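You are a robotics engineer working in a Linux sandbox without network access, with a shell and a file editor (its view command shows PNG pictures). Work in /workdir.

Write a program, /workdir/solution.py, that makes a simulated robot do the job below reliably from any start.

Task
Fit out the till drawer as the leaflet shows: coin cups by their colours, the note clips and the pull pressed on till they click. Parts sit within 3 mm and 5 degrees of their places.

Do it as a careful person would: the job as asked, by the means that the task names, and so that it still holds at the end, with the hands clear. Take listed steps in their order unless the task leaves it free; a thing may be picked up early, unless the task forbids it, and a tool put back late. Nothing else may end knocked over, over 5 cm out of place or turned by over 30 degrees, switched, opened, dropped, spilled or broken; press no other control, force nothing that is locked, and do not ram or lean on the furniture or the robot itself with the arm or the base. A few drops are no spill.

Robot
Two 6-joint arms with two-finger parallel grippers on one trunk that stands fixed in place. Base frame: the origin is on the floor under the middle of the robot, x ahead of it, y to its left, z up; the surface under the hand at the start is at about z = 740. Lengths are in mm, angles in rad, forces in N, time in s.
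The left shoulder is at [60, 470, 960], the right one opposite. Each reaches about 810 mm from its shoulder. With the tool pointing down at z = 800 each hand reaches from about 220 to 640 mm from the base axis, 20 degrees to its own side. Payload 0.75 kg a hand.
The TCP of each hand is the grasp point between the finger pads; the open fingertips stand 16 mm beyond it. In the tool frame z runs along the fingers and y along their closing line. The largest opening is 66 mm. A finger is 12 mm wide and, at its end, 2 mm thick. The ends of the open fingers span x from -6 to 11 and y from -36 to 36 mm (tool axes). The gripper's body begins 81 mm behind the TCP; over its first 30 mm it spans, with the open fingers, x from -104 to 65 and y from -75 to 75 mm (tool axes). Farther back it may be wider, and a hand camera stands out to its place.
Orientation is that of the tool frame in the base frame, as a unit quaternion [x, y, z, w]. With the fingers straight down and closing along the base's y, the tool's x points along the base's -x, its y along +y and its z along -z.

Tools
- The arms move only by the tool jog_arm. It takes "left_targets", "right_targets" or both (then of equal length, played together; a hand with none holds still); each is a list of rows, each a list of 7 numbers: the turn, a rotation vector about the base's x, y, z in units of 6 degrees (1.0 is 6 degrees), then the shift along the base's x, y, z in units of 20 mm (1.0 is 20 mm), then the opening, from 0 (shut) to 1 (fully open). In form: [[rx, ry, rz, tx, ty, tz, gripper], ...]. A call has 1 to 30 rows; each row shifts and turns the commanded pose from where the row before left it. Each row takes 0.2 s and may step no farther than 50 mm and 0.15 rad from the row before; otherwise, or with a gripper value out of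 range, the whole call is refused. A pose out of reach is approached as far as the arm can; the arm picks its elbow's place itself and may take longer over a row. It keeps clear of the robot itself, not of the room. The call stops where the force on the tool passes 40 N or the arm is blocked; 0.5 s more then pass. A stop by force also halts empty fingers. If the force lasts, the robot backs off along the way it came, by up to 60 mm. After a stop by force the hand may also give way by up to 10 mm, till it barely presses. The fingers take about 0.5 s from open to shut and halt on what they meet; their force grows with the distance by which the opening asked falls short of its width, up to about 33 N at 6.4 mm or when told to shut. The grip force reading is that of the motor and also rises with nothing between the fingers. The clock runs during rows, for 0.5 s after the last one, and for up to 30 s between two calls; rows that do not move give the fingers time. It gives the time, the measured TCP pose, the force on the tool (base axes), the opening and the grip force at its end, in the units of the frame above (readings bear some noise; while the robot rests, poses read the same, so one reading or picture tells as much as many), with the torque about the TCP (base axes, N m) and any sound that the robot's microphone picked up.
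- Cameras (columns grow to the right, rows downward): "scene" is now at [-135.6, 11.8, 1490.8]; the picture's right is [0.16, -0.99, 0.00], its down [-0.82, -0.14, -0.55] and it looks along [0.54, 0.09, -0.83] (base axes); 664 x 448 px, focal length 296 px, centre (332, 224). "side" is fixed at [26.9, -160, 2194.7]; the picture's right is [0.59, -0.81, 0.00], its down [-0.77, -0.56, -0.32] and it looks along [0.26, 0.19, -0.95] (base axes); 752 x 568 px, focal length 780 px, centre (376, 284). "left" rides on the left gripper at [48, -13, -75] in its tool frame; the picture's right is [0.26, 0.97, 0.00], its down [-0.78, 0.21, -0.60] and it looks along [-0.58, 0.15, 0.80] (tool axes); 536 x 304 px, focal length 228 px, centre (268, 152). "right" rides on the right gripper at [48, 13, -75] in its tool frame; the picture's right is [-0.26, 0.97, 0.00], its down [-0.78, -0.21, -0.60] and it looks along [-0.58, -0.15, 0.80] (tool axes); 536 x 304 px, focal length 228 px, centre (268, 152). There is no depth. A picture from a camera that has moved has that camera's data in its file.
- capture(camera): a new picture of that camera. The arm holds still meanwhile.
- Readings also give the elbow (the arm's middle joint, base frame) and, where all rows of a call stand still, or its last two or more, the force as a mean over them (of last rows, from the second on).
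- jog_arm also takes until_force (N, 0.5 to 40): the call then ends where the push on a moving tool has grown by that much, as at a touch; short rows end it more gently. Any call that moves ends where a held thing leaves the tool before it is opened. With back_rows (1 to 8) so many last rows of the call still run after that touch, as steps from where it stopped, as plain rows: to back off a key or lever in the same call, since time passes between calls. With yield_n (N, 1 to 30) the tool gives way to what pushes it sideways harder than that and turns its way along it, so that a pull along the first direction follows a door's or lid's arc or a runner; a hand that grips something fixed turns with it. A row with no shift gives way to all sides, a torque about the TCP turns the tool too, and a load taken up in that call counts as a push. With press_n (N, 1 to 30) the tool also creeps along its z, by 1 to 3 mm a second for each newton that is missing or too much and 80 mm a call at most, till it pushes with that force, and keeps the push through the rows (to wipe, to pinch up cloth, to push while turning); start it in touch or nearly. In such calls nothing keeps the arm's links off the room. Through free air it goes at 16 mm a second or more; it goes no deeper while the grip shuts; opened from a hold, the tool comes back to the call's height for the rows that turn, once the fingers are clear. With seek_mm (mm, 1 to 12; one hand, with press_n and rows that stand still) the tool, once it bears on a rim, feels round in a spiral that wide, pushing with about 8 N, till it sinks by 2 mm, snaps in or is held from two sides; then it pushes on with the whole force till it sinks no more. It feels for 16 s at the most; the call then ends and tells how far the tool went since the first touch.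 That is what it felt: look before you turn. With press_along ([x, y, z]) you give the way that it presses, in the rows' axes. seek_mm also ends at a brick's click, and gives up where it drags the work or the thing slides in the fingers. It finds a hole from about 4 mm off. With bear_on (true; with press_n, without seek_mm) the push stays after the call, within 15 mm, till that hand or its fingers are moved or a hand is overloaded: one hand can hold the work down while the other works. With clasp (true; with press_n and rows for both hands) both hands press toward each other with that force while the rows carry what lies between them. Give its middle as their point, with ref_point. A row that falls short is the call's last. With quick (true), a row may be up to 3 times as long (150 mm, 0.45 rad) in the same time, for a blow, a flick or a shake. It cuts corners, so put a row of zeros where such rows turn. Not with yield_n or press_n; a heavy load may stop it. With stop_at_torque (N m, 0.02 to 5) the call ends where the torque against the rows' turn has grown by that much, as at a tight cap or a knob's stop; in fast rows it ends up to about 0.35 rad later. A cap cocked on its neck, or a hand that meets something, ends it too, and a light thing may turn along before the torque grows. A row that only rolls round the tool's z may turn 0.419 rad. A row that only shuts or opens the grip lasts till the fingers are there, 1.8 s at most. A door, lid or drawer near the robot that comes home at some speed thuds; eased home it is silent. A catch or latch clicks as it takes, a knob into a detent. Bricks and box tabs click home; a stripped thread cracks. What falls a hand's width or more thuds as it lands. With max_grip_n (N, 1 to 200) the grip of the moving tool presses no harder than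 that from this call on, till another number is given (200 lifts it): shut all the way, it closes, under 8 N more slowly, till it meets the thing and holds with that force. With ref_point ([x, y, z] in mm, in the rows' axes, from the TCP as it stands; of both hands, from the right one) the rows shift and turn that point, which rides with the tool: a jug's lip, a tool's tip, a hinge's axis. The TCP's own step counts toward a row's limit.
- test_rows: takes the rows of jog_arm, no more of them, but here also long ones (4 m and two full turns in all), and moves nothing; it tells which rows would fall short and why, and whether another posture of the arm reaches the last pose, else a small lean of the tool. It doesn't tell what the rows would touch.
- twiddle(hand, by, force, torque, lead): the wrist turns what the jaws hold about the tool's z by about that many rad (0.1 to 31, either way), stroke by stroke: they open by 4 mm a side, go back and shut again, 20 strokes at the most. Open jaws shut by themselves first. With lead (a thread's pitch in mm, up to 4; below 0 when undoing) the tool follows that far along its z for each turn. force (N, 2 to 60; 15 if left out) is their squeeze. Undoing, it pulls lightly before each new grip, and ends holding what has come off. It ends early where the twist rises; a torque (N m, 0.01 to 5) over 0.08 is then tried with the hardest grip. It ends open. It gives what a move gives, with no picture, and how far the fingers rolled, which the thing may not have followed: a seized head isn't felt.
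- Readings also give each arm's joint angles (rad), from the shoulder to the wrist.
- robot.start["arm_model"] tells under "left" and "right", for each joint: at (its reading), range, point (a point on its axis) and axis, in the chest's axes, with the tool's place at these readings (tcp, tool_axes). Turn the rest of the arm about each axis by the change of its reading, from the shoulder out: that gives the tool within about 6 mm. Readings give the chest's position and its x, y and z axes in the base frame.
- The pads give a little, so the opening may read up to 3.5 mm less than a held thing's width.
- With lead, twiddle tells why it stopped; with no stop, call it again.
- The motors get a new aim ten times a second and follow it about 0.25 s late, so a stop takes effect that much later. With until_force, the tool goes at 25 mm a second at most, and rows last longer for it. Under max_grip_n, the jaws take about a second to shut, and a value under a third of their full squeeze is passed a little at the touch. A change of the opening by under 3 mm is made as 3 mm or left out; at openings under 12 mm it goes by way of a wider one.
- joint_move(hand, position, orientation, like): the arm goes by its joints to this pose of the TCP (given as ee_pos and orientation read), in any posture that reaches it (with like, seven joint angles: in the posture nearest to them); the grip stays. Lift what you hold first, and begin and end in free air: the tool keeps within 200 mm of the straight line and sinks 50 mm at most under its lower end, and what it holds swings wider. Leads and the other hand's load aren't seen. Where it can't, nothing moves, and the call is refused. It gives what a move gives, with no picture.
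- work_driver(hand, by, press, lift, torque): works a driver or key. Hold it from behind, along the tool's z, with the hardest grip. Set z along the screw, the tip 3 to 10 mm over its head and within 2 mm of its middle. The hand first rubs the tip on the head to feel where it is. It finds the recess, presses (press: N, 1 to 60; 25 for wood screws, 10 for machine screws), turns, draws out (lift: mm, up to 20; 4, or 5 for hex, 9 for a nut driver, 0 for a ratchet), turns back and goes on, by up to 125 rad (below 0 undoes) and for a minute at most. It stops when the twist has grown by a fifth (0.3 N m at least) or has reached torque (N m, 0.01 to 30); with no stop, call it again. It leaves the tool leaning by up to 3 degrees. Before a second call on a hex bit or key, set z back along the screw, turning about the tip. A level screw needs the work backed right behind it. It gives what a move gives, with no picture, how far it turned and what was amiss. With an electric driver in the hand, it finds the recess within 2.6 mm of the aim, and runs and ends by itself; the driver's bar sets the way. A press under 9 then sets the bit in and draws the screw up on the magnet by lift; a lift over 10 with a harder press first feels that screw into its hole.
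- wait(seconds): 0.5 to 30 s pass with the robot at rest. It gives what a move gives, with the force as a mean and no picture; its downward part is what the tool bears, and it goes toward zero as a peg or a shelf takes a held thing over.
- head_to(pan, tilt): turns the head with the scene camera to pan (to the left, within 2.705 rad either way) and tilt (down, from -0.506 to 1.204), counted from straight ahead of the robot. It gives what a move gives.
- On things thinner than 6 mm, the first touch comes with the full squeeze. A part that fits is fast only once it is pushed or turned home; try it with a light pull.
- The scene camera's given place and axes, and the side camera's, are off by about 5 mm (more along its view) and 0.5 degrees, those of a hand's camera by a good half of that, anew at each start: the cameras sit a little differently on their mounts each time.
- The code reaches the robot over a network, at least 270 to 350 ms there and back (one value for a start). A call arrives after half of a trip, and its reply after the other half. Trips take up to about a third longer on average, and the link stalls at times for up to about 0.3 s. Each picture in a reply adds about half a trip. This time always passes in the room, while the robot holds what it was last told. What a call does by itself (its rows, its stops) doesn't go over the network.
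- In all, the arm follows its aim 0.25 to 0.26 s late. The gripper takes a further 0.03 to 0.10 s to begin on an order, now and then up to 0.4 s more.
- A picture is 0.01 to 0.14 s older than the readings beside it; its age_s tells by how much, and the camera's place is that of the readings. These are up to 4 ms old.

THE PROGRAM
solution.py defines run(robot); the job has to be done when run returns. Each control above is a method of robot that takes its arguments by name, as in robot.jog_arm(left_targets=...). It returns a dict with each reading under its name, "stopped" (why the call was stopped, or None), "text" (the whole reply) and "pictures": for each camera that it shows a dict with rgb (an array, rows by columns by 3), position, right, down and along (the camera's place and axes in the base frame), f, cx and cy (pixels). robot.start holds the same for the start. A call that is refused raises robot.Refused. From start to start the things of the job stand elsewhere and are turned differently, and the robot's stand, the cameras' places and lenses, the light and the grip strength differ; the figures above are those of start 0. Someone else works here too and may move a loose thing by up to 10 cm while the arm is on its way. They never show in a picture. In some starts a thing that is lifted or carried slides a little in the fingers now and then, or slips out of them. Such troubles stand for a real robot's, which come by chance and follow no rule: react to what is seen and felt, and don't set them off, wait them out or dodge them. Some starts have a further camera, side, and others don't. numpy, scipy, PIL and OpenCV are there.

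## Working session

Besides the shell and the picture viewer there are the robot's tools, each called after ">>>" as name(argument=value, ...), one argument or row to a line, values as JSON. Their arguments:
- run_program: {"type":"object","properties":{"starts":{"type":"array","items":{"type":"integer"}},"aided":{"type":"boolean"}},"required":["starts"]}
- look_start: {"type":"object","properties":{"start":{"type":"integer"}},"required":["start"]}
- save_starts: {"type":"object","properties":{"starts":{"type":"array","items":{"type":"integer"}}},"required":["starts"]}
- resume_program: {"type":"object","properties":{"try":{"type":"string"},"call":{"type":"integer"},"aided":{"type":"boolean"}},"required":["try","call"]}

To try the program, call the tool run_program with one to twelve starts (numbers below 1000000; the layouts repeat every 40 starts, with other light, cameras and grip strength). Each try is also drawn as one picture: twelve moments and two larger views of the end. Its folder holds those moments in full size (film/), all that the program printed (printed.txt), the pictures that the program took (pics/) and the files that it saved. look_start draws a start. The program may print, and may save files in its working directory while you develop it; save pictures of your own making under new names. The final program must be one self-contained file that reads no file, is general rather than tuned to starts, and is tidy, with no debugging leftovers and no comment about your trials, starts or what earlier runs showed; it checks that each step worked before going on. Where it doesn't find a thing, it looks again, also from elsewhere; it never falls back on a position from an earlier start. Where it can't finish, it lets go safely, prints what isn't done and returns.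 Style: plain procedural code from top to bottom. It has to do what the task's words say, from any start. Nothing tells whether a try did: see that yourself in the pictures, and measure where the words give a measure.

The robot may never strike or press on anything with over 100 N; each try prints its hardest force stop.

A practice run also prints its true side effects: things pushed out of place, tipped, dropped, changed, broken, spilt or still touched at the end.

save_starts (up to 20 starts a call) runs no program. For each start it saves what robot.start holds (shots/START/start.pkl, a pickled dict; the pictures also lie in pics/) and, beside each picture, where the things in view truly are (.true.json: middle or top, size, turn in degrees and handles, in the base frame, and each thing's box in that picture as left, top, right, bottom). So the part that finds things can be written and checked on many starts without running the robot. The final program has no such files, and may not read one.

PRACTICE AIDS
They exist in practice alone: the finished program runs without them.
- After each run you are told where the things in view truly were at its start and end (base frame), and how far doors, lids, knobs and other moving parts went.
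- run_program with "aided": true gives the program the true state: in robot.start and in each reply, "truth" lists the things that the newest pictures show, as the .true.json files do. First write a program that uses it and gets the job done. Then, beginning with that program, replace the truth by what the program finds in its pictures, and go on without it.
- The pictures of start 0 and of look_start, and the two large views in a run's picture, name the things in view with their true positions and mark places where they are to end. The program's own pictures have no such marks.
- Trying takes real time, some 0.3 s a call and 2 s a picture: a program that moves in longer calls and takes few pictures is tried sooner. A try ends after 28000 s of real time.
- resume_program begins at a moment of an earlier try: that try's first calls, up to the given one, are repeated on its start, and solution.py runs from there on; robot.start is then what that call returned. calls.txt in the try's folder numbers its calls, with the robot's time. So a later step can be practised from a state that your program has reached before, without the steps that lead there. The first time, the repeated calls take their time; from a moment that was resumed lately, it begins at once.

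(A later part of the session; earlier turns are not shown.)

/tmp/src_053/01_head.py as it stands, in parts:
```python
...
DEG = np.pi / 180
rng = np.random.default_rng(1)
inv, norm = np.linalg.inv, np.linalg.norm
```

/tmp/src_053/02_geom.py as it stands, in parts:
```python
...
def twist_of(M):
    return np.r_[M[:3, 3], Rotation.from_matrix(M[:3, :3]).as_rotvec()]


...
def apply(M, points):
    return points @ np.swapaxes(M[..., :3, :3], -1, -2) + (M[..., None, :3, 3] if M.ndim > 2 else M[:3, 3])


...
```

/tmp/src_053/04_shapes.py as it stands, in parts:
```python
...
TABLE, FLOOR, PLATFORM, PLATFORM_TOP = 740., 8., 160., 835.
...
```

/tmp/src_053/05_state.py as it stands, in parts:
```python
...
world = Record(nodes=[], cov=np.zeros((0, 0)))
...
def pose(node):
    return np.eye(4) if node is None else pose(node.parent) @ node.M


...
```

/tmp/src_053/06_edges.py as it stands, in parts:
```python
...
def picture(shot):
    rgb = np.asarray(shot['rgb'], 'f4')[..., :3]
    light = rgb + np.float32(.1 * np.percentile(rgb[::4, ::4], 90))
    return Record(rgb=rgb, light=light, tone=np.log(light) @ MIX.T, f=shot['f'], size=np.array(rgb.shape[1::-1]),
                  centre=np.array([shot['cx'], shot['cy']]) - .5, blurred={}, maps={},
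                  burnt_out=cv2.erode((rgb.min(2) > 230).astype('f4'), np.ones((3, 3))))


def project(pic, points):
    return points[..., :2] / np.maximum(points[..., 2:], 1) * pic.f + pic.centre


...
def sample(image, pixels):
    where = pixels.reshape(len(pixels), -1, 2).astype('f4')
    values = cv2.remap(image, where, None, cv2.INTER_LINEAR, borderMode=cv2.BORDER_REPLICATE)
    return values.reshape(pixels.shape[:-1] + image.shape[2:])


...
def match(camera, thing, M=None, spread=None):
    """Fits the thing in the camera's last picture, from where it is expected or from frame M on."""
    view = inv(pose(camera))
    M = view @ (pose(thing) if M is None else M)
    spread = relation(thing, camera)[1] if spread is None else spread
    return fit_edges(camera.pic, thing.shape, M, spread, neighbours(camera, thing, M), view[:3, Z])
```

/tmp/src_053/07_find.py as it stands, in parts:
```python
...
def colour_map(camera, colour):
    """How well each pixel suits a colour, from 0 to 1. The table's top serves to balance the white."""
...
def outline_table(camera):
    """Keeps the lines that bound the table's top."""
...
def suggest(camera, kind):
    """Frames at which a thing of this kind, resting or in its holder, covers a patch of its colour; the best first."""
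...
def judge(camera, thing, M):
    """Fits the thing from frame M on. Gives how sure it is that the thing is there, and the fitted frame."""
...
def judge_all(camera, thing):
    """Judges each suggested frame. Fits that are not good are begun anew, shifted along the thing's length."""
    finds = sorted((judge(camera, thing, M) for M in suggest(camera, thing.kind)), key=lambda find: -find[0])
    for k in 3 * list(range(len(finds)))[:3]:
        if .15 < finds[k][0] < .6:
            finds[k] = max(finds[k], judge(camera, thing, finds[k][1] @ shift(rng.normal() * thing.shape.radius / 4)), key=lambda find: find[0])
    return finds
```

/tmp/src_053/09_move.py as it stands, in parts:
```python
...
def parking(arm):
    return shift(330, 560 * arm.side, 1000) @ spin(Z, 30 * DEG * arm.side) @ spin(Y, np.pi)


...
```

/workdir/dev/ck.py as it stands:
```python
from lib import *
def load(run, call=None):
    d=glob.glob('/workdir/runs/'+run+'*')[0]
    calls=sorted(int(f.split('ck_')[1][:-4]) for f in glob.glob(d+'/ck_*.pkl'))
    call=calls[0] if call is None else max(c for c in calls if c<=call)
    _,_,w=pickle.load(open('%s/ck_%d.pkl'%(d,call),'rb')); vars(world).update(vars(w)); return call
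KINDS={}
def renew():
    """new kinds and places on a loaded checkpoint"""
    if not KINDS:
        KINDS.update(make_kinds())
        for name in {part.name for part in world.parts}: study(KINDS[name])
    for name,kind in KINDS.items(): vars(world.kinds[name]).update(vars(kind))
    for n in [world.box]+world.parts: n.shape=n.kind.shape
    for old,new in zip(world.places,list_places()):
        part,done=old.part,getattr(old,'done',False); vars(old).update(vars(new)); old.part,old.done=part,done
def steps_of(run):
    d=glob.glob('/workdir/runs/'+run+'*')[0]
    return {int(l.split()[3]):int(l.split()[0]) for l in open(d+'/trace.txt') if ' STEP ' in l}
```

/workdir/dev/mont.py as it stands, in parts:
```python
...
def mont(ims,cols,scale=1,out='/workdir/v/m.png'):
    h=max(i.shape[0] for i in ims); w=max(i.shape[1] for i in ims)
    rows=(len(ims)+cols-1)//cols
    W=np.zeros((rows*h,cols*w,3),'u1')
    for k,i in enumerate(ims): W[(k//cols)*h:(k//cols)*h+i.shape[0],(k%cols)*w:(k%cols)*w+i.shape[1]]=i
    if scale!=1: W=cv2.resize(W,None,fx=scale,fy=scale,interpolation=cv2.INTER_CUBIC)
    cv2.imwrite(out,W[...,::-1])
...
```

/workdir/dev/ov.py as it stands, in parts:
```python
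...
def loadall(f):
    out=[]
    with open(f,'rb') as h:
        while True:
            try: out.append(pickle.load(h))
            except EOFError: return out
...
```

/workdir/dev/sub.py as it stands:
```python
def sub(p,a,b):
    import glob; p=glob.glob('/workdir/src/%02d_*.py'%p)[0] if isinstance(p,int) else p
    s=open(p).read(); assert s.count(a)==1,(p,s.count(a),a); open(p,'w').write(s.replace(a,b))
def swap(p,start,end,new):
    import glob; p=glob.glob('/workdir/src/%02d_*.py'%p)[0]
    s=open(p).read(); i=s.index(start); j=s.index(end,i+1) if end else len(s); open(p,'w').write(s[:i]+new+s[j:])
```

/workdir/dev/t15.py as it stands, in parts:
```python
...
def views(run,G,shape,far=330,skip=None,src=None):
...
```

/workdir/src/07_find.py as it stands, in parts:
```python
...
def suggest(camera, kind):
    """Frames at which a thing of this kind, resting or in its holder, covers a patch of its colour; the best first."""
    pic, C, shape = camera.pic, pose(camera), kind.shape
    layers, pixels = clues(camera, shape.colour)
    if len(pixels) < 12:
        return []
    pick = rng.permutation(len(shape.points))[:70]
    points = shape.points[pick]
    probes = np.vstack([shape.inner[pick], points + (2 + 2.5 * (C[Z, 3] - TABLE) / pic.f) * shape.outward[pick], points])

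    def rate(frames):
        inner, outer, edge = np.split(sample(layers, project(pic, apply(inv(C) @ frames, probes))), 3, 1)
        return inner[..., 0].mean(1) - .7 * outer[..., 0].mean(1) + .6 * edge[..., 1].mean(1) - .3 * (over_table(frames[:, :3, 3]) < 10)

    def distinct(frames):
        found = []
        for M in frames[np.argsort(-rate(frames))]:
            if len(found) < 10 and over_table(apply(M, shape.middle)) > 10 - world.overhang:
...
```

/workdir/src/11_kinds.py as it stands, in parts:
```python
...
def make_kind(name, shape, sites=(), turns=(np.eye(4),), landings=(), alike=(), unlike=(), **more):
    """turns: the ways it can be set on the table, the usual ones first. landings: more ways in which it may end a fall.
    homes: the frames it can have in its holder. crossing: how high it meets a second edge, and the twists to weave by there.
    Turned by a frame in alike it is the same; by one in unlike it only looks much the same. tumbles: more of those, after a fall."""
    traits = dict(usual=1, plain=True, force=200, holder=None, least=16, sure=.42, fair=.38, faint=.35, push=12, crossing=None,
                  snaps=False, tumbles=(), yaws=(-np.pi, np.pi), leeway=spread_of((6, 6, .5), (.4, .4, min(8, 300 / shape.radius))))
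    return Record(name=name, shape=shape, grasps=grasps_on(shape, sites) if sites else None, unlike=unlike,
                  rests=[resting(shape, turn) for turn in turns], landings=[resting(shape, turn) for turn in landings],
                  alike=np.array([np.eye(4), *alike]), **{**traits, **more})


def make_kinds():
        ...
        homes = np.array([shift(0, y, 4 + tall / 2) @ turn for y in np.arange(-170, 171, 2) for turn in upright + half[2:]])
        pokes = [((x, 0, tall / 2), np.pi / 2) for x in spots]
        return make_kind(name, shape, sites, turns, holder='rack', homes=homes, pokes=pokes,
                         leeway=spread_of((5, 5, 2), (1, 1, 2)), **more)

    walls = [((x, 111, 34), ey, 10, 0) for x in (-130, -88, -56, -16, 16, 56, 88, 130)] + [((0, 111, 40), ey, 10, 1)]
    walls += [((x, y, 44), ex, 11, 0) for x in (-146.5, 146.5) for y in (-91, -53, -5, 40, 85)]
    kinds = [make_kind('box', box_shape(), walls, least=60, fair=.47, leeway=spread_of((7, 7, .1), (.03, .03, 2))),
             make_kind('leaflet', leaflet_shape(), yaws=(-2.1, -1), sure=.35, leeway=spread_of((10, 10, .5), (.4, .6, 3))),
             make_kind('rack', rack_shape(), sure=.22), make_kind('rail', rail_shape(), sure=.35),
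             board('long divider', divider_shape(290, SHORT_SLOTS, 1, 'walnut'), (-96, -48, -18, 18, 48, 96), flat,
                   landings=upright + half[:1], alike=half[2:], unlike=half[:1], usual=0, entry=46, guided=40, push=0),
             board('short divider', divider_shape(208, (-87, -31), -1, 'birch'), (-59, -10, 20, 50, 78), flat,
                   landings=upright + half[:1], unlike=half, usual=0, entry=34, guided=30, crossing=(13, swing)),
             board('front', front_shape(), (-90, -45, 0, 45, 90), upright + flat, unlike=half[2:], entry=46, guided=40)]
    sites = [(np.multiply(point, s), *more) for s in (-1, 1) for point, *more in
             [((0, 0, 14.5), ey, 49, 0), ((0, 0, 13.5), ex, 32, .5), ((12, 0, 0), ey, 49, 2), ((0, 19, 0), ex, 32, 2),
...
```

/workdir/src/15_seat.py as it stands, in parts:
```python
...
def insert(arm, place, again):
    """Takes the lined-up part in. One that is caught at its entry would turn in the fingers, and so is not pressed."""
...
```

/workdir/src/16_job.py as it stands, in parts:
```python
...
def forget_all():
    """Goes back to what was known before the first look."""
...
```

View /workdir/v/m.png

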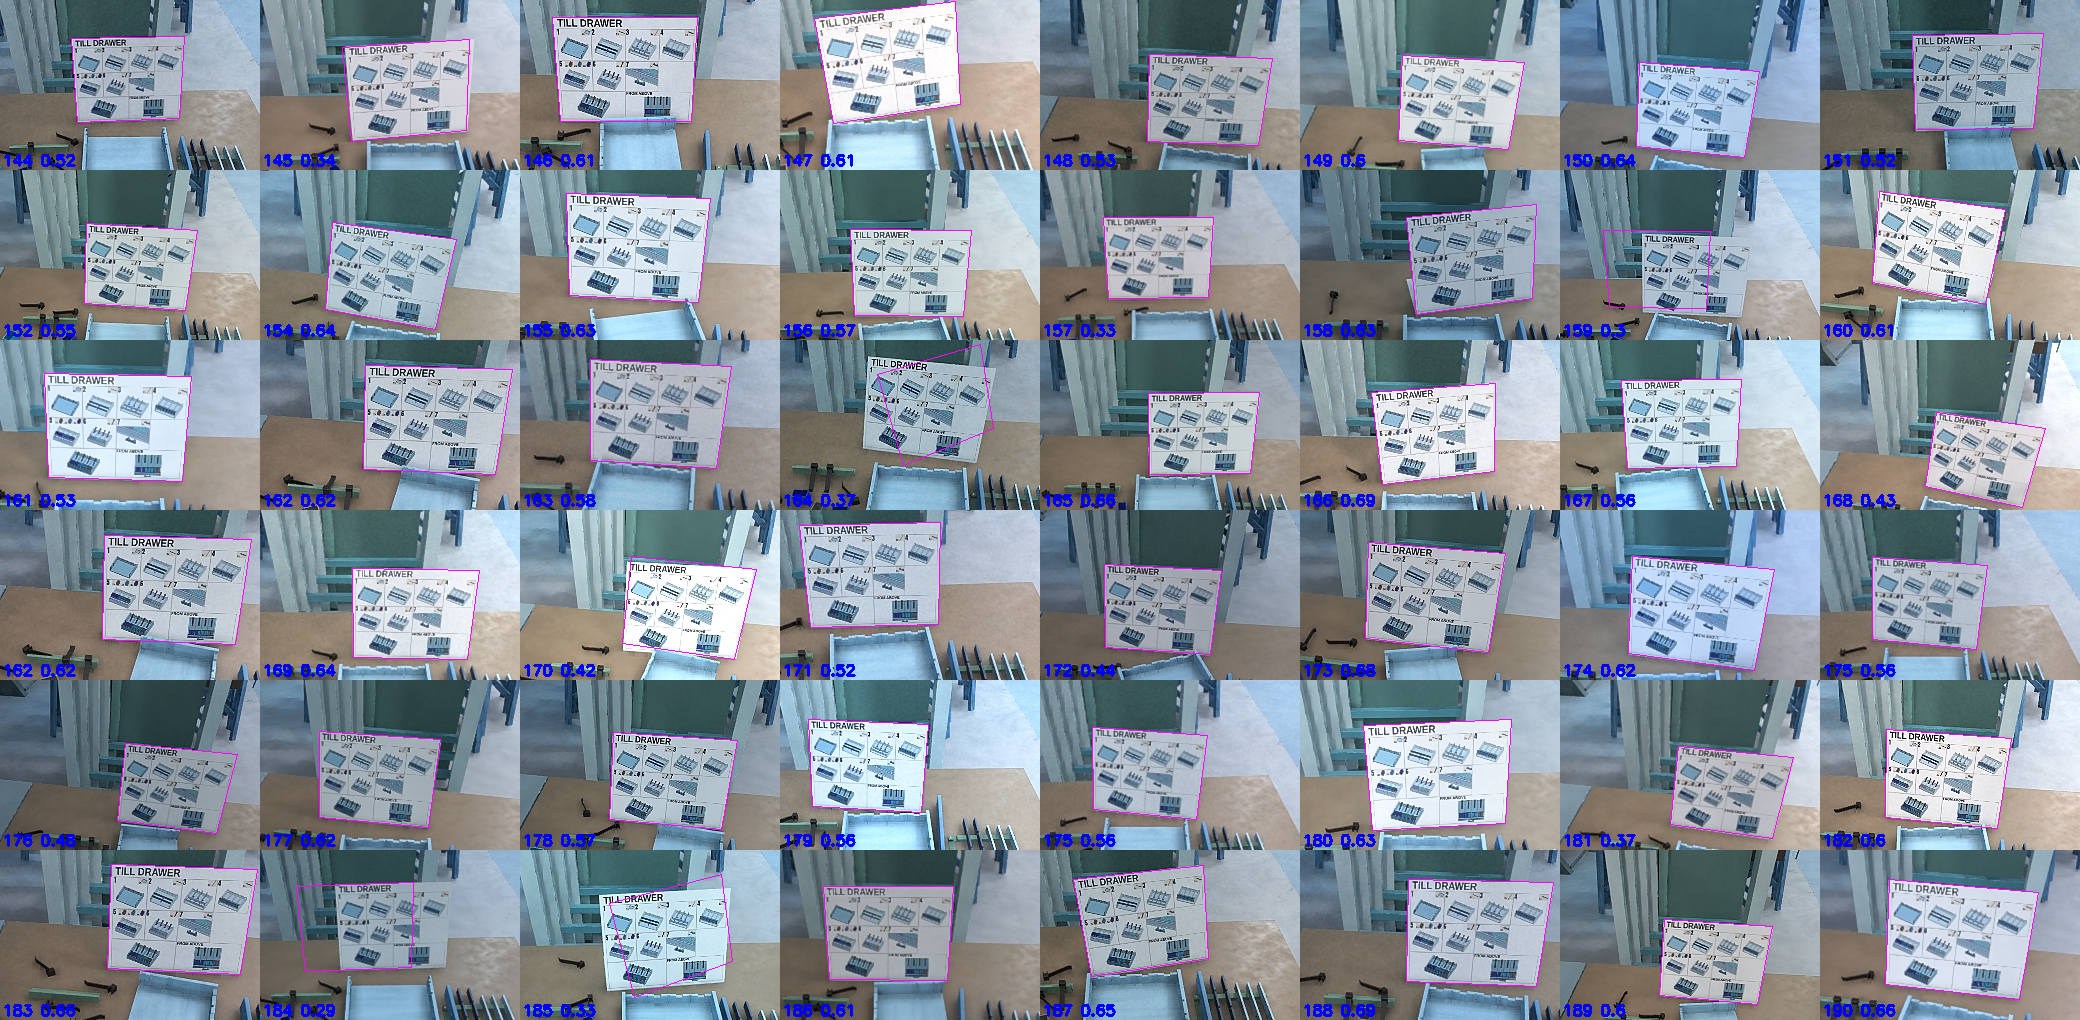

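```bash
cd /workdir/dev; cat > t92.py <<'EOF'
from ck import *
from ov import loadall
def first_scene(run):
    d='/workdir/runs/'+run; load(run)
    v=[v for v in loadall(d+'/views.pkl') if v['cam']=='scene'][0]; v['rgb']=cv2.imread(f'{d}/v/{v["call"]}.png')[...,::-1]
    good=pose(world.fixtures[0]); Cg=pose(world.scene)
    world.begun,world.overhang=False,0; forget_all()
    for arm in world.arms: arm.M=parking(arm)
    world.scene.pic=picture(v); outline_table(world.scene)
    for k in world.kinds.values():
        if not hasattr(k,'tumbles'): k.tumbles=(); k.faint=.35
    return pose(world.scene)@inv(Cg)@good
RUNS=[d.split('/')[-1] for d in sorted(glob.glob('/workdir/runs/05[0134]_*'))]
if __name__=='__main__':
    ims=[]
    for run in RUNS:
        M=first_scene(run); cam=world.scene; w=colour_map(cam,'white')
        px=project(cam.pic,apply(inv(pose(cam))@M,np.array([(x,166*t,254*t) for x in np.linspace(-100,100,30) for t in np.linspace(.2,.8,30)])))
        t=sample(cam.pic.maps['tone'],px); t=np.median(t[t[:,0]>np.median(t[:,0])],0)
        print(run[-3:],t.round(2),'%.2f'%sample(w,px).mean(),end=' | ')
        if run[-3:] in('159','164','184','185','157','145','170','181'):
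            ims+=[np.ascontiguousarray(np.dstack([w*255]*3).astype('u1')[30:200,220:480])]
    mont(ims,4,1.5)
EOF
python3 t92.py
```

```text
144 [0.59 0.14 0.11] 0.78 | 145 [0.63 0.16 0.13] 0.78 | 146 [0.67 0.14 0.12] 0.79 | 147 [0.56 0.11 0.11] 0.85 | 148 [0.63 0.16 0.13] 0.76 | 149 [0.63 0.16 0.12] 0.78 | 150 [0.63 0.13 0.14] 0.77 | 151 [0.65 0.17 0.13] 0.73 | 152 [0.65 0.15 0.14] 0.73 | 154 [0.55 0.15 0.15] 0.72 | 155 [0.6  0.13 0.13] 0.76 | 156 [0.58 0.16 0.15] 0.72 | 157 [0.65 0.14 0.11] 0.86 | 158 [0.64 0.16 0.13] 0.75 | 159 [0.56 0.16 0.15] 0.60 | 160 [0.62 0.14 0.1 ] 0.82 | 161 [0.56 0.13 0.14] 0.75 | 162 [0.61 0.16 0.16] 0.69 | 163 [0.51 0.12 0.1 ] 0.80 | 164 [0.61 0.16 0.15] 0.75 | 165 [0.67 0.14 0.14] 0.77 | 166 [0.6  0.13 0.11] 0.83 | 167 [0.46 0.13 0.13] 0.72 | 168 [0.55 0.16 0.13] 0.76 | 162 [0.6  0.16 0.16] 0.69 | 169 [0.61 0.15 0.12] 0.82 | 170 [0.58 0.15 0.11] 0.81 | 171 [0.5  0.14 0.15] 0.70 | 172 [0.6  0.14 0.11] 0.79 | 173 [0.62 0.15 0.11] 0.79 | 174 [0.53 0.11 0.12] 0.78 | 175 [0.51 0.13 0.14] 0.76 | 176 [0.62 0.17 0.15] 0.70 | 177 [0.58 0.15 0.15] 0.72 | 178 [0.68 0.17 0.15] 0.69 | 179 [0.51 0.08 0.13] 0.73 | 175 [0.51 0.13 0.14] 0.76 | 180 [0.58 0.14 0.11] 0.79 | 181 [0.5  0.16 0.12] 0.75 | 182 [0.6  0.12 0.1 ] 0.82 | 183 [0.69 0.16 0.15] 0.70 | 184 [0.57 0.14 0.14] 0.61 | 185 [0.65 0.16 0.15] 0.75 | 186 [0.66 0.13 0.11] 0.85 | 187 [0.56 0.14 0.14] 0.73 | 188 [0.69 0.15 0.12] 0.79 | 189 [0.65 0.17 0.13] 0.74 | 190 [0.64 0.14 0.13] 0.78 | 
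```

View /workdir/v/m.png

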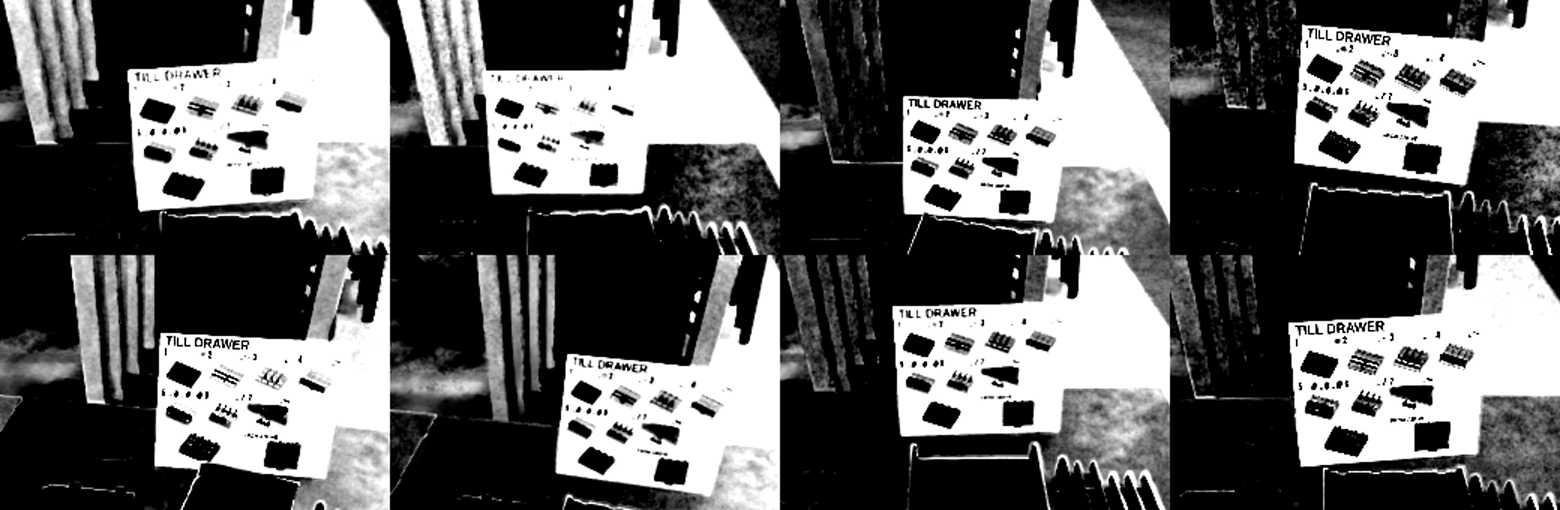

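```bash
cd /workdir/dev; cat > t93.py <<'EOF'
from t92 import *
ims=[]
for run in RUNS:
    if run[-3:] not in('159','164','184','185'): continue
    first_scene(run); cam=world.scene; th=world.fixtures[0]
    im=cam.pic.rgb.astype('u1').copy()
    for k,M in enumerate(suggest(cam,th.kind)[:4]):
        s,F=judge(cam,th,M); f=match(cam,th,M,th.kind.leeway)
        print(run[-3:],M[:2,3].round(),round(twist_of(M)[5]/DEG),'->',round(s,2),F[:2,3].round(),round(twist_of(F)[5]/DEG),f and (f.count,round(f.score,2),round(f.weakest,2)))
        if k<1:
          for MM,c in ((M,(255,0,255)),(F,(0,255,0))):
            px=project(cam.pic,apply(inv(pose(cam))@MM,np.array([(-213,0,0),(213,0,0),(213,166,254),(-213,166,254.)])))
            cv2.polylines(im,[px.round().astype('i4')],True,c,1)
    ims.append(np.ascontiguousarray(im[30:200,220:480]))
mont(ims,4,2)
EOF
python3 t93.py
```

```text
159 [699. -55.] -57 -> 0.23 [704. -53.] -57 (32, np.float64(0.3), np.float64(0.24))
159 [776.  56.] -155 -> 0.2 [772.  61.] -157 (28, np.float64(0.28), np.float64(0.22))
159 [679. -62.] -35 -> 0.17 [686. -63.] -34 (31, np.float64(0.27), np.float64(0.19))
159 [680.  89.] -131 -> 0.25 [669.  85.] -131 (31, np.float64(0.33), np.float64(0.25))
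164 [926. -23.] -51 -> 0.22 [929. -18.] -50 (33, np.float64(0.27), np.float64(0.24))
164 [791. -58.] -41 -> 0.26 [796. -68.] -39 (35, np.float64(0.27), np.float64(0.21))
164 [ 924. -348.] -43 -> 0.2 [ 932. -353.] -44 (33, np.float64(0.28), np.float64(0.23))
164 [939. -42.] -77 -> 0.23 [937. -49.] -78 (35, np.float64(0.36), np.float64(0.26))
184 [814. -33.] -83 -> 0.51 [815. -31.] -84 (28, np.float64(0.75), np.float64(0.64))
184 [806.  35.] -84 -> 0.32 [808.  36.] -84 (28, np.float64(0.48), np.float64(0.32))
184 [890.  80.] -156 -> 0.21 [896.  93.] -158 (28, np.float64(0.25), np.float64(0.23))
184 [809. -34.] -55 -> 0.25 [812. -36.] -54 (33, np.float64(0.31), np.float64(0.25))
185 [685.  -6.] -80 -> 0.21 [685.  -1.] -80 (31, np.float64(0.34), np.float64(0.27))
185 [ 715. -130.] -16 -> 0.19 [ 721. -136.] -14 (34, np.float64(0.23), np.float64(0.16))
185 [745.   0.] -83 -> 0.35 [739.  19.] -82 (30, np.float64(0.47), np.float64(0.38))
185 [691. 163.] -177 -> 0.29 [692. 156.] -178 (31, np.float64(0.37), np.float64(0.33))
```

View /workdir/v/m.png

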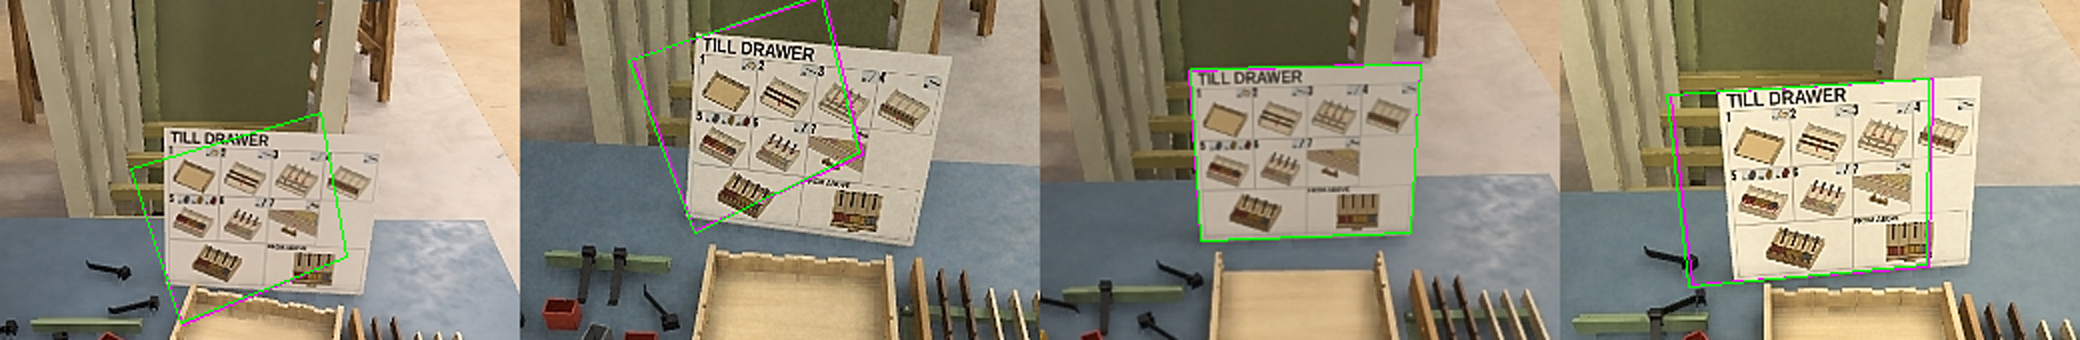

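```bash
cd /workdir; cat > /tmp/e.py <<'EOF'
import sys; sys.path.insert(0,'/workdir/dev')
from sub import *
sub(7, '''    points = shape.points[pick]
    probes = np.vstack([shape.inner[pick], points + (2 + 2.5 * (C[Z, 3] - TABLE) / pic.f) * shape.outward[pick], points])
''', '''    points, farther = shape.points[pick], kind.probing * rng.random((len(pick), 1)) ** 2 * shape.outward[pick]
    probes = np.vstack([shape.inner[pick] - farther, points + (2 + 2.5 * (C[Z, 3] - TABLE) / pic.f) * shape.outward[pick] + farther, points])
''')
sub(11, "snaps=False, tumbles=(), yaws=", "snaps=False, tumbles=(), probing=0, yaws=")
sub(11, "yaws=(-2.1, -1), sure=.35, ", "yaws=(-2.1, -1), sure=.35, probing=50, ")
EOF
python3 /tmp/e.py; cd dev; cat > t93.py <<'EOF'
from t92 import *
from multiprocessing import Pool
def job(run):
    good=first_scene(run); cam=world.scene; th=world.fixtures[0]; out=[]
    for p in (0,25,50,90):
        th.kind.probing=p; r=[]
        for _ in range(3):
            s,F=max(judge_all(cam,th),key=lambda f:f[0]); r.append((s,*F[:2,3],twist_of(F)[5]/DEG))
        out.append(r)
    return np.array(out)
with Pool(2) as p: R=np.array(p.map(job,RUNS))
best=np.array([r.reshape(-1,4)[r[...,0].argmax()] for r in R])
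ok=(norm((R[...,1:]-best[:,None,None,1:])*[1,1,4],axis=-1)<22)
print('ok',ok.mean((0,2)),'score',R[...,0].mean((0,2))); print('best scores',np.sort(best[:,0]).round(2)); print('wrong scores',np.sort(R[...,0][~ok])[-15:].round(2))
for k in range(4): print([RUNS[i][-3:]+':%d'%ok[i,k].sum() for i in range(len(R)) if ok[i,k].sum()<3])
EOF
time python3 t93.py
```

```text
ok [0.86 0.92 0.91 0.94] score [0.55 0.56 0.56 0.56]
best scores [0.4  0.43 0.43 0.44 0.48 0.51 0.52 0.52 0.52 0.52 0.53 0.53 0.57 0.57 0.57 0.57 0.57 0.58 0.58 0.59 0.59 0.59 0.6  0.6  0.6  0.6  0.61 0.61 0.62 0.62 0.62 0.63 0.63
 0.63 0.63 0.63 0.64 0.64 0.64 0.65 0.66 0.66 0.66 0.67 0.67 0.68 0.69 0.71]
wrong scores [0.34 0.36 0.36 0.37 0.37 0.37 0.37 0.38 0.42 0.43 0.44 0.45 0.49 0.52 0.53]
['145:1', '151:2', '157:1', '158:2', '159:1', '160:1', '164:0', '171:2', '172:2', '176:2', '181:0', '185:2']
['145:0', '151:2', '158:1', '159:2', '164:1', '176:2', '181:1']
['145:0', '151:2', '158:2', '159:0', '160:2', '165:2', '181:1', '185:2']
['145:2', '158:2', '159:2', '162:2', '164:2', '162:2', '169:2', '181:1']
real	1m52.262s
user	3m23.728s
sys	0m13.260s
```

```bash
cd /workdir; sed -n 55,112p src/03_solid.py; grep -n "COLOURS" -A3 src/03_solid.py | head -8
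```

```text
        for i, j in np.argwhere(np.triu(on @ on.T >= 2, 1)):
            length = norm(corners[i] - corners[j])
            count = int(np.ceil(length / step / (1 + length / 100))) if length > 1 else 0
            rows += [(k, i, j, (n + .5) / count) for n in range(count)]
    return rows


def openness(planes, corners, plane):
    """The share of the light that reaches a face past the pieces close to it."""
    corners = corners[np.abs(corners @ plane[:3] + plane[3]) < 1e-5]
    spots = rng.dirichlet(np.full(len(corners), .6), 60) @ corners + .05 * plane[:3]
    spots = spots[distance(planes, spots) > 0]
    if len(spots) == 0:
        return 1.
    spots, rays, n = np.resize(spots, (60, 3)), unit(unit(rng.normal(size=(60, 3))) + plane[:3]), len(planes)
    depth = enter(np.tile(planes, (60, 1, 1)), np.repeat(spots, n, 0), np.repeat(rays, n, 0))[0]
    return np.mean(depth.reshape(60, n).min(1) > 15)


def skin(pieces, step):
    """Points all over the pieces' surface, about a step apart."""
    points = list(pieces) + [[pieces[k][i] + t * (pieces[k][j] - pieces[k][i]) for k, i, j, t in edge_samples(pieces, step / 3)]]
    for corners in pieces:
        for a, b, c in corners[ConvexHull(corners).simplices]:
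            points.append(rng.dirichlet(np.ones(3), int(2 * norm(np.cross(b - a, c - a)) / step ** 2)) @ [a, b, c])
    points = np.vstack(points)
    return points[np.unique((points / step).round(), axis=0, return_index=True)[1]]


def solid(pieces, colour, step=2.5, holes=()):
    """A shape: its pieces, points on its real edges, and the shade of its faces. Holes are drawn as dark patches."""
    colours = [colour] * len(pieces) + ['hole'] * len(holes)
    pieces = [*pieces, *holes]
    corners = np.array([np.resize(c, (MOST_CORNERS, 3)) for c in pieces])
    planes = np.array([np.resize(faces(c), (MOST_FACES, 4)) for c in pieces])
    rows = edge_samples(pieces, step)
    a, b = (np.array([pieces[row[0]][row[n]] for row in rows]) for n in (1, 2))
    points, tangents = a + (b - a) * np.array([row[3:] for row in rows]), unit(b - a)
    u = unit(np.cross(tangents, [.3, .5, .81]))
    ring = np.array([np.cos(t) * u + np.sin(t) * np.cross(tangents, u) for t in np.arange(.7, 360, 10) * DEG])
    inside = np.array([distance(planes, points + .05 * way) < 0 for way in ring])
    real = (np.abs(inside.sum(0) - 18) > 1) & (inside.sum(0) < 35)
    light = [np.resize([openness(planes, c, face) for face in faces(c)], MOST_FACES) for c in pieces]
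    middles = np.array([pieces[row[0]].mean(0) for row in rows])
    inner = points + rng.uniform(.15, .8, (len(rows), 1)) * (middles - points)
    low, high = corners.min((0, 1)), corners.max((0, 1))
    return Record(corners=corners, planes=planes, points=points[real], tangents=tangents[real], colour=colour,
                  outward=-unit((ring * inside[..., None]).sum(0))[real], inner=inner[real], low=low, high=high,
                  middle=(low + high) / 2, radius=norm(high - low) / 2, skin=skin(pieces, 2.4 * step),
                  tint=(.35 + .65 * np.array(light))[..., None] * np.array([COLOURS[c] for c in colours])[:, None])


def joined(shape, more, offset):
    """The shape together with another one that is shifted by an offset and lies within its bounds."""
    added = dict(corners=more.corners + offset, points=more.points + offset, inner=more.inner + offset,
                 planes=more.planes - (more.planes[..., :3] @ offset)[..., None] * [0, 0, 0, 1],
                 tangents=more.tangents, outward=more.outward, tint=more.tint)
    return Record(**{**vars(shape), **{key: np.concatenate([vars(shape)[key], rows]) for key, rows in added.items()}})
3:COLOURS = dict(table=(110, 135, 165), birch=(235, 205, 150), walnut=(120, 80, 55), oak=(215, 160, 95),
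4-               green=(140, 170, 115), red=(200, 70, 55), yellow=(215, 175, 50), grey=(150, 152, 160),
5-               black=(60, 58, 62), brass=(190, 150, 50), white=(240, 240, 240), hole=(80, 55, 30))
6-MOST_CORNERS, MOST_FACES = 16, 12
--
104:                  tint=(.35 + .65 * np.array(light))[..., None] * np.array([COLOURS[c] for c in colours])[:, None])
105-
106-
```

```bash
cd /workdir && wc -l src/*.py && cat src/07_find.py
```

```text
    20 src/01_head.py
    93 src/02_geom.py
   112 src/03_solid.py
    89 src/04_shapes.py
   124 src/05_state.py
   170 src/06_edges.py
   220 src/07_find.py
   113 src/08_reach.py
   212 src/09_move.py
   328 src/10_look.py
   110 src/11_kinds.py
   124 src/12_plan.py
   231 src/13_handle.py
   199 src/14_box.py
   374 src/15_seat.py
   172 src/16_job.py
  2691 total
# ---------------------------------------------------------------- finding things whose place is not known

# Brightness, red over green and green over blue, as logarithms counted from the table's.
TONES = dict(table=[(-.7, .7), (-.4, .09), (-.4, .09)], birch=[(-.6, 1.1), (.13, .34), (.19, .52)],
             oak=[(-.9, .7), (.3, .52), (.4, .9)], walnut=[(-2, .25), (.21, .65), (.18, .7)],
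             red=[(-2.6, .4), (.6, 2.2), (-.1, .8)], yellow=[(-1.8, .7), (.2, .75), (.65, 3)],
             brass=[(-1.8, 1.1), (.12, .7), (.4, 3)], grey=[(-1.7, .5), (.045, .2), (.01, .17)],
             black=[(-3, -.15), (.02, .32), (-.03, .32)], green=[(-1.2, .6), (-.16, .1), (.2, .7)],
             white=[(.15, 1.2), (.03, .22), (.02, .24)])
WOOD_TOPS = dict(birch=(.65, .18, .23), walnut=(.02, .3, .27), oak=(.4, .33, .44))
RELIEF_MIDDLE = np.array([950, 950])


def on_level(pic, C, pixels, height):
    """Where the rays through the pixels of a camera at frame C come down to a height."""
    rays = rays_through(pic, pixels) @ C[:3, :3].T
    return C[:3, 3] + rays * ((height - C[Z, 3]) / np.minimum(rays[:, Z], -1e-6))[:, None]


def pixel_grid(pic, step):
    return np.mgrid[:pic.size[1]:step, :pic.size[0]:step][::-1].reshape(2, -1).T


def covered(pic, bodies):
    mask = np.zeros(pic.rgb.shape[:2], 'u1')
    if bodies:
        for outline in stage(pic, bodies, np.zeros(3)).pixels:
            cv2.fillConvexPoly(mask, cv2.convexHull(np.clip(outline, -9000, 9000).round().astype('i4')), 1)
    return mask > 0


def colour_map(camera, colour):
    """How well each pixel suits a colour, from 0 to 1. The table's top serves to balance the white."""
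    pic = camera.pic
    if not pic.maps:
        tone, pixels = np.log(cv2.GaussianBlur(pic.rgb, None, .6) + 6) @ MIX.T, pixel_grid(pic, 4)
        spots = on_level(pic, pose(camera), pixels, TABLE)
        free = ~covered(pic, bodies_in_view(camera))[pixels[:, 1], pixels[:, 0]]
        pixels = pixels[free & (np.abs(spots[:, :2] - [520, 0]) < [190, 520]).all(1)]
        if len(pixels) > 150 or not hasattr(camera, 'table_tone'):
            tones = tone[pixels[:, 1], pixels[:, 0]] if len(pixels) else tone[0]
            warmth = tones[:, 1:].sum(1)
            camera.table_tone = np.median(tones[warmth < np.percentile(warmth, 15) + .2], 0)
        fingers = [(finger.shape, inv(pose(camera)) @ pose(finger)) for arm in world.arms for finger in arm.fingers]
        pic.maps.update(tone=tone - camera.table_tone, open=1 - cv2.dilate(covered(pic, fingers).astype('f4'), np.ones((9, 9))))
    if colour not in pic.maps:
        low, high = np.array(TONES[colour], 'f4').T
        within = np.minimum(pic.maps['tone'] - low, high - pic.maps['tone']) / np.array([.3, .05, .06], 'f4')
        pic.maps[colour] = np.clip(within.min(2) + .5, .55 * (colour == 'birch') * (pic.rgb.min(2) > 235), 1).astype('f4') * pic.maps['open']
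    return pic.maps[colour]


def outline_table(camera):
    """Keeps the lines that bound the table's top."""
    suits = cv2.morphologyEx((cv2.medianBlur(colour_map(camera, 'table'), 3) > .5).astype('u1'), cv2.MORPH_OPEN, np.ones((5, 5)))
    _, labels, stats, _ = cv2.connectedComponentsWithStats(suits)
    pixels = np.argwhere(suits & (stats[labels, cv2.CC_STAT_AREA] > stats[1:, cv2.CC_STAT_AREA].max() / 8))[:, ::-1]
    spots = on_level(camera.pic, pose(camera), pixels, TABLE)[:, :2]
    world.table = ConvexHull(spots[spots[:, X] > PLATFORM + 45]).equations


def over_table(points):
    """How far inside the table's outline each point is."""
    return -(points[..., :2] @ world.table[:, :2].T + world.table[:, 2]).max(-1)


def resting(shape, turn=np.eye(4), height=0):
    """The frame, over the table's top, of a shape that is turned so and rests at that height."""
    return shift(z=height - apply(turn, shape.corners)[..., Z].min()) @ turn @ shift(*-shape.middle * [1, 1, 0])


def standing_at(spots):
    """Frames from rows of (x, y, yaw), on the box's floor where that is under them, else on the table."""
    M = spin(Z, spots[:, 2])
    M[:, :2, 3], M[:, Z, 3] = spots[:, :2], TABLE
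    if known(world.box):
        M[:, Z, 3] += FLOOR * in_box(M[:, :3, 3])
    return M


def in_box(points):
    return within(apply(inv(pose(world.box)), points)[..., :2], world.box.shape.low[:2], world.box.shape.high[:2])


def relief():
    """The heights of what is known to lie on the table, in cells of a millimetre."""
    heights = np.full(2 * RELIEF_MIDDLE[::-1], TABLE, 'f4')
    pieces = [corners for shape, M in bodies_on_table() for corners in apply(M, shape.corners)]
    for corners in sorted(pieces, key=lambda corners: corners[:, Z].max()):
        if corners[:, Z].max() < TABLE + 90:
            cv2.fillConvexPoly(heights, cv2.convexHull((corners[:, :2] + RELIEF_MIDDLE).round().astype('i4')), corners[:, Z].max())
    return cv2.erode(heights, np.ones((3, 3)))


def let_down(shape, rests, spots, ground):
    """Frames from rows of (x, y, yaw, two tilts). The shape lies on the ground, tilted only where that brings it lower."""
    level = spin(Z, spots[:, 2])
    level[:, :2, 3], level[:, Z, 3] = spots[:, :2], TABLE
    if ground is None:
        return level @ rests
    tilts = spots[:, 3:].T.clip(-.75, .75)
    frames = np.vstack([level @ rests, level @ spin(X, tilts[0]) @ spin(Y, tilts[1]) @ rests])
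    points = apply(frames, shape.points[::len(shape.points) // 120])
    frames[:, Z, 3] += (sample(ground, points[..., :2] + RELIEF_MIDDLE) - points[..., Z]).max(1)
    level, tilted = np.split(frames, 2)
    return np.where(apply(tilted - level, shape.middle[None])[..., Z:] < -.5, tilted, level)


def scatter(camera, kind, rests, pixels, rate, ground):
    """Frames at which a thing rests in one of the given ways, drawn over the pixels and bred for a good rating."""
    shape, count, levels = kind.shape, 9000, [0] if ground is None else [0, 0, 10, 30, 50]
    ways, yaws = rng.integers(len(rests), size=count), rng.uniform(*kind.yaws, count)
    anchors = apply(spin(Z, yaws) @ rests[ways], rng.choice(shape.points, (count, 1)))[:, 0]
    under = on_level(camera.pic, pose(camera), rng.choice(pixels, count), TABLE + rng.choice(levels, count) + anchors[:, Z])
    spots = np.c_[(under - anchors)[:, :2], yaws, rng.normal(size=(count, 2)) * .3]
    scores = rate(let_down(shape, rests[ways], spots, ground))
    for keep, size in [(300, .25), (210, .15), (150, .08), (120, .04), (120, .02)]:
        best = np.argsort(-scores)[:keep]
        tries = spots[best, None] + rng.normal(size=(len(best), 16, 5)) * size * np.array([shape.radius, shape.radius, 1.3, 1.3, 1])
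        tries[:, 0], ways = spots[best], ways[best]
        rated = rate(let_down(shape, rests[np.repeat(ways, 16)], tries.reshape(-1, 5), ground)).reshape(-1, 16)
        spots, scores = tries[np.arange(len(best)), rated.argmax(1)], rated.max(1)
    return let_down(shape, rests[ways], spots, ground)


def clues(camera, colour):
    """Two layers over the picture: how well the colour suits and how strong an edge is, where no known thing accounts for them.
    Also the pixels that are worth trying."""
    pic, suits = camera.pic, colour_map(camera, colour)
    hidden, lines = np.zeros(suits.shape, bool), np.zeros(suits.shape, 'u1')
    for shape, M in bodies_in_view(camera):
        mask = covered(pic, [(shape, M)])
        if shape is world.box.shape and world.begun:
            for pixel in project(pic, apply(M, shape.points)).clip(-9000, 9000).astype(int).tolist():
                cv2.circle(lines, pixel, 3, 1, -1)
        elif all(shape is not fixture.shape for fixture in world.fixtures):
            lines |= mask
        if mask.any() and all(shape is not fixture.shape for fixture in world.fixtures) and (suits[mask].mean() > .3 or not world.begun):
            hidden |= mask
    slopes = np.hypot(*(norm(cv2.Sobel(pic.tone, -1, a, 1 - a), axis=2) for a in (0, 1)))
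    layers = np.dstack([np.where(hidden, .3, suits), np.where(lines, .2, np.minimum(slopes / 1.2, 1))]).astype('f4')
    layers[[0, -1]] = layers[:, [0, -1]] = .2
    pixels = np.argwhere((suits > .6) & (~hidden | (layers[..., 1] > .4)))[:, ::-1]
    return layers, pixels[over_table(on_level(pic, pose(camera), pixels, TABLE + 15)) > -world.overhang]


def suggest(camera, kind):
    """Frames at which a thing of this kind, resting or in its holder, covers a patch of its colour; the best first."""
    pic, C, shape = camera.pic, pose(camera), kind.shape
    layers, pixels = clues(camera, shape.colour)
    if len(pixels) < 12:
        return []
    pick = rng.permutation(len(shape.points))[:70]
    points, farther = shape.points[pick], kind.probing * rng.random((len(pick), 1)) ** 2 * shape.outward[pick]
    probes = np.vstack([shape.inner[pick] - farther, points + (2 + 2.5 * (C[Z, 3] - TABLE) / pic.f) * shape.outward[pick] + farther, points])

    def rate(frames):
        inner, outer, edge = np.split(sample(layers, project(pic, apply(inv(C) @ frames, probes))), 3, 1)
        return inner[..., 0].mean(1) - .7 * outer[..., 0].mean(1) + .6 * edge[..., 1].mean(1) - .3 * (over_table(frames[:, :3, 3]) < 10)

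    def distinct(frames):
        found = []
        for M in frames[np.argsort(-rate(frames))]:
            if len(found) < 10 and over_table(apply(M, shape.middle)) > 10 - world.overhang:
                if all(norm(apply(M, points) - apply(better, points), axis=1).mean() > .2 * shape.radius for better in found):
                    found.append(M)
        return found

    rests, ground = np.array(kind.rests + kind.landings if world.begun else kind.rests[:kind.usual]), relief() if may_be_perched(kind) else None
    found = distinct(scatter(camera, kind, rests, pixels, rate, ground)) if len(rests) else []
    for holder in world.fixtures:
        if holder.name == kind.holder and known(holder):
            found += distinct(pose(holder) @ kind.homes)
    if world.begun and known(world.box):
        found += [goal_of(place) for place in world.places if place.kind is kind and place.part is None]
    return found


def may_be_perched(kind):
    """Once the work has begun, a part may have fallen onto other things."""
    return world.begun and any(place.kind is kind for place in world.places)


def free_play(kind, M):
    """The spread of a loose thing that seems to lie at frame M."""
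    level = any((np.abs(M[Z] - rest[Z] - [0, 0, 0, TABLE]) < [.05, .05, .05, 2.5]).all() for rest in kind.rests + kind.landings)
    return kind.leeway if level or not may_be_perched(kind) else spread_of(5, 5)


def other_wood(camera, shape, M, index):
    """Whether the upper face, next to the given edge points of a wooden shape at frame M, looks like another wood."""
    rise = shape.outward[index] @ M[Z, :3]
    upper = index[rise > .4]
    if shape.colour not in WOOD_TOPS or len(upper) < 6:
        return False
    points = shape.points[upper] - 2.8 * unit(shape.outward[upper] - np.outer(rise[rise > .4], M[Z, :3]))
    tone = np.median(sample(camera.pic.maps['tone'], project(camera.pic, apply(inv(pose(camera)) @ M, points))), 0)
    return shape.colour != min(WOOD_TOPS, key=lambda wood: norm((tone - WOOD_TOPS[wood]) * [1, 3, 3]))


def judge(camera, thing, M):
    """Fits the thing from frame M on. Gives how sure it is that the thing is there, and the fitted frame."""
    turn = np.kron(np.eye(2), M[:3, :3].T)
    fit = match(camera, thing, M, turn @ free_play(thing.kind, M) @ turn.T)
    if fit is None:
        return 0, M
    M = M @ frame_of(fit.twist)
    inner = project(camera.pic, apply(inv(pose(camera)) @ M, thing.shape.inner)[fit.edges.index])
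    suits = sample(colour_map(camera, thing.shape.colour), inner).mean()
    suits -= .5 * (thing is not world.box and other_wood(camera, thing.shape, M, fit.edges.index))
    return (fit.score + .5 * (fit.weakest - fit.score + .05)) * min(1, .3 + suits) * fit.count / (fit.count + 8), M


def judge_all(camera, thing):
    """Judges each suggested frame. Fits that are not good are begun anew, shifted along the thing's length."""
    finds = sorted((judge(camera, thing, M) for M in suggest(camera, thing.kind)), key=lambda find: -find[0])
    for k in 3 * list(range(len(finds)))[:3]:
        if .15 < finds[k][0] < .6:
            finds[k] = max(finds[k], judge(camera, thing, finds[k][1] @ shift(rng.normal() * thing.shape.radius / 4)), key=lambda find: find[0])
    return finds
```

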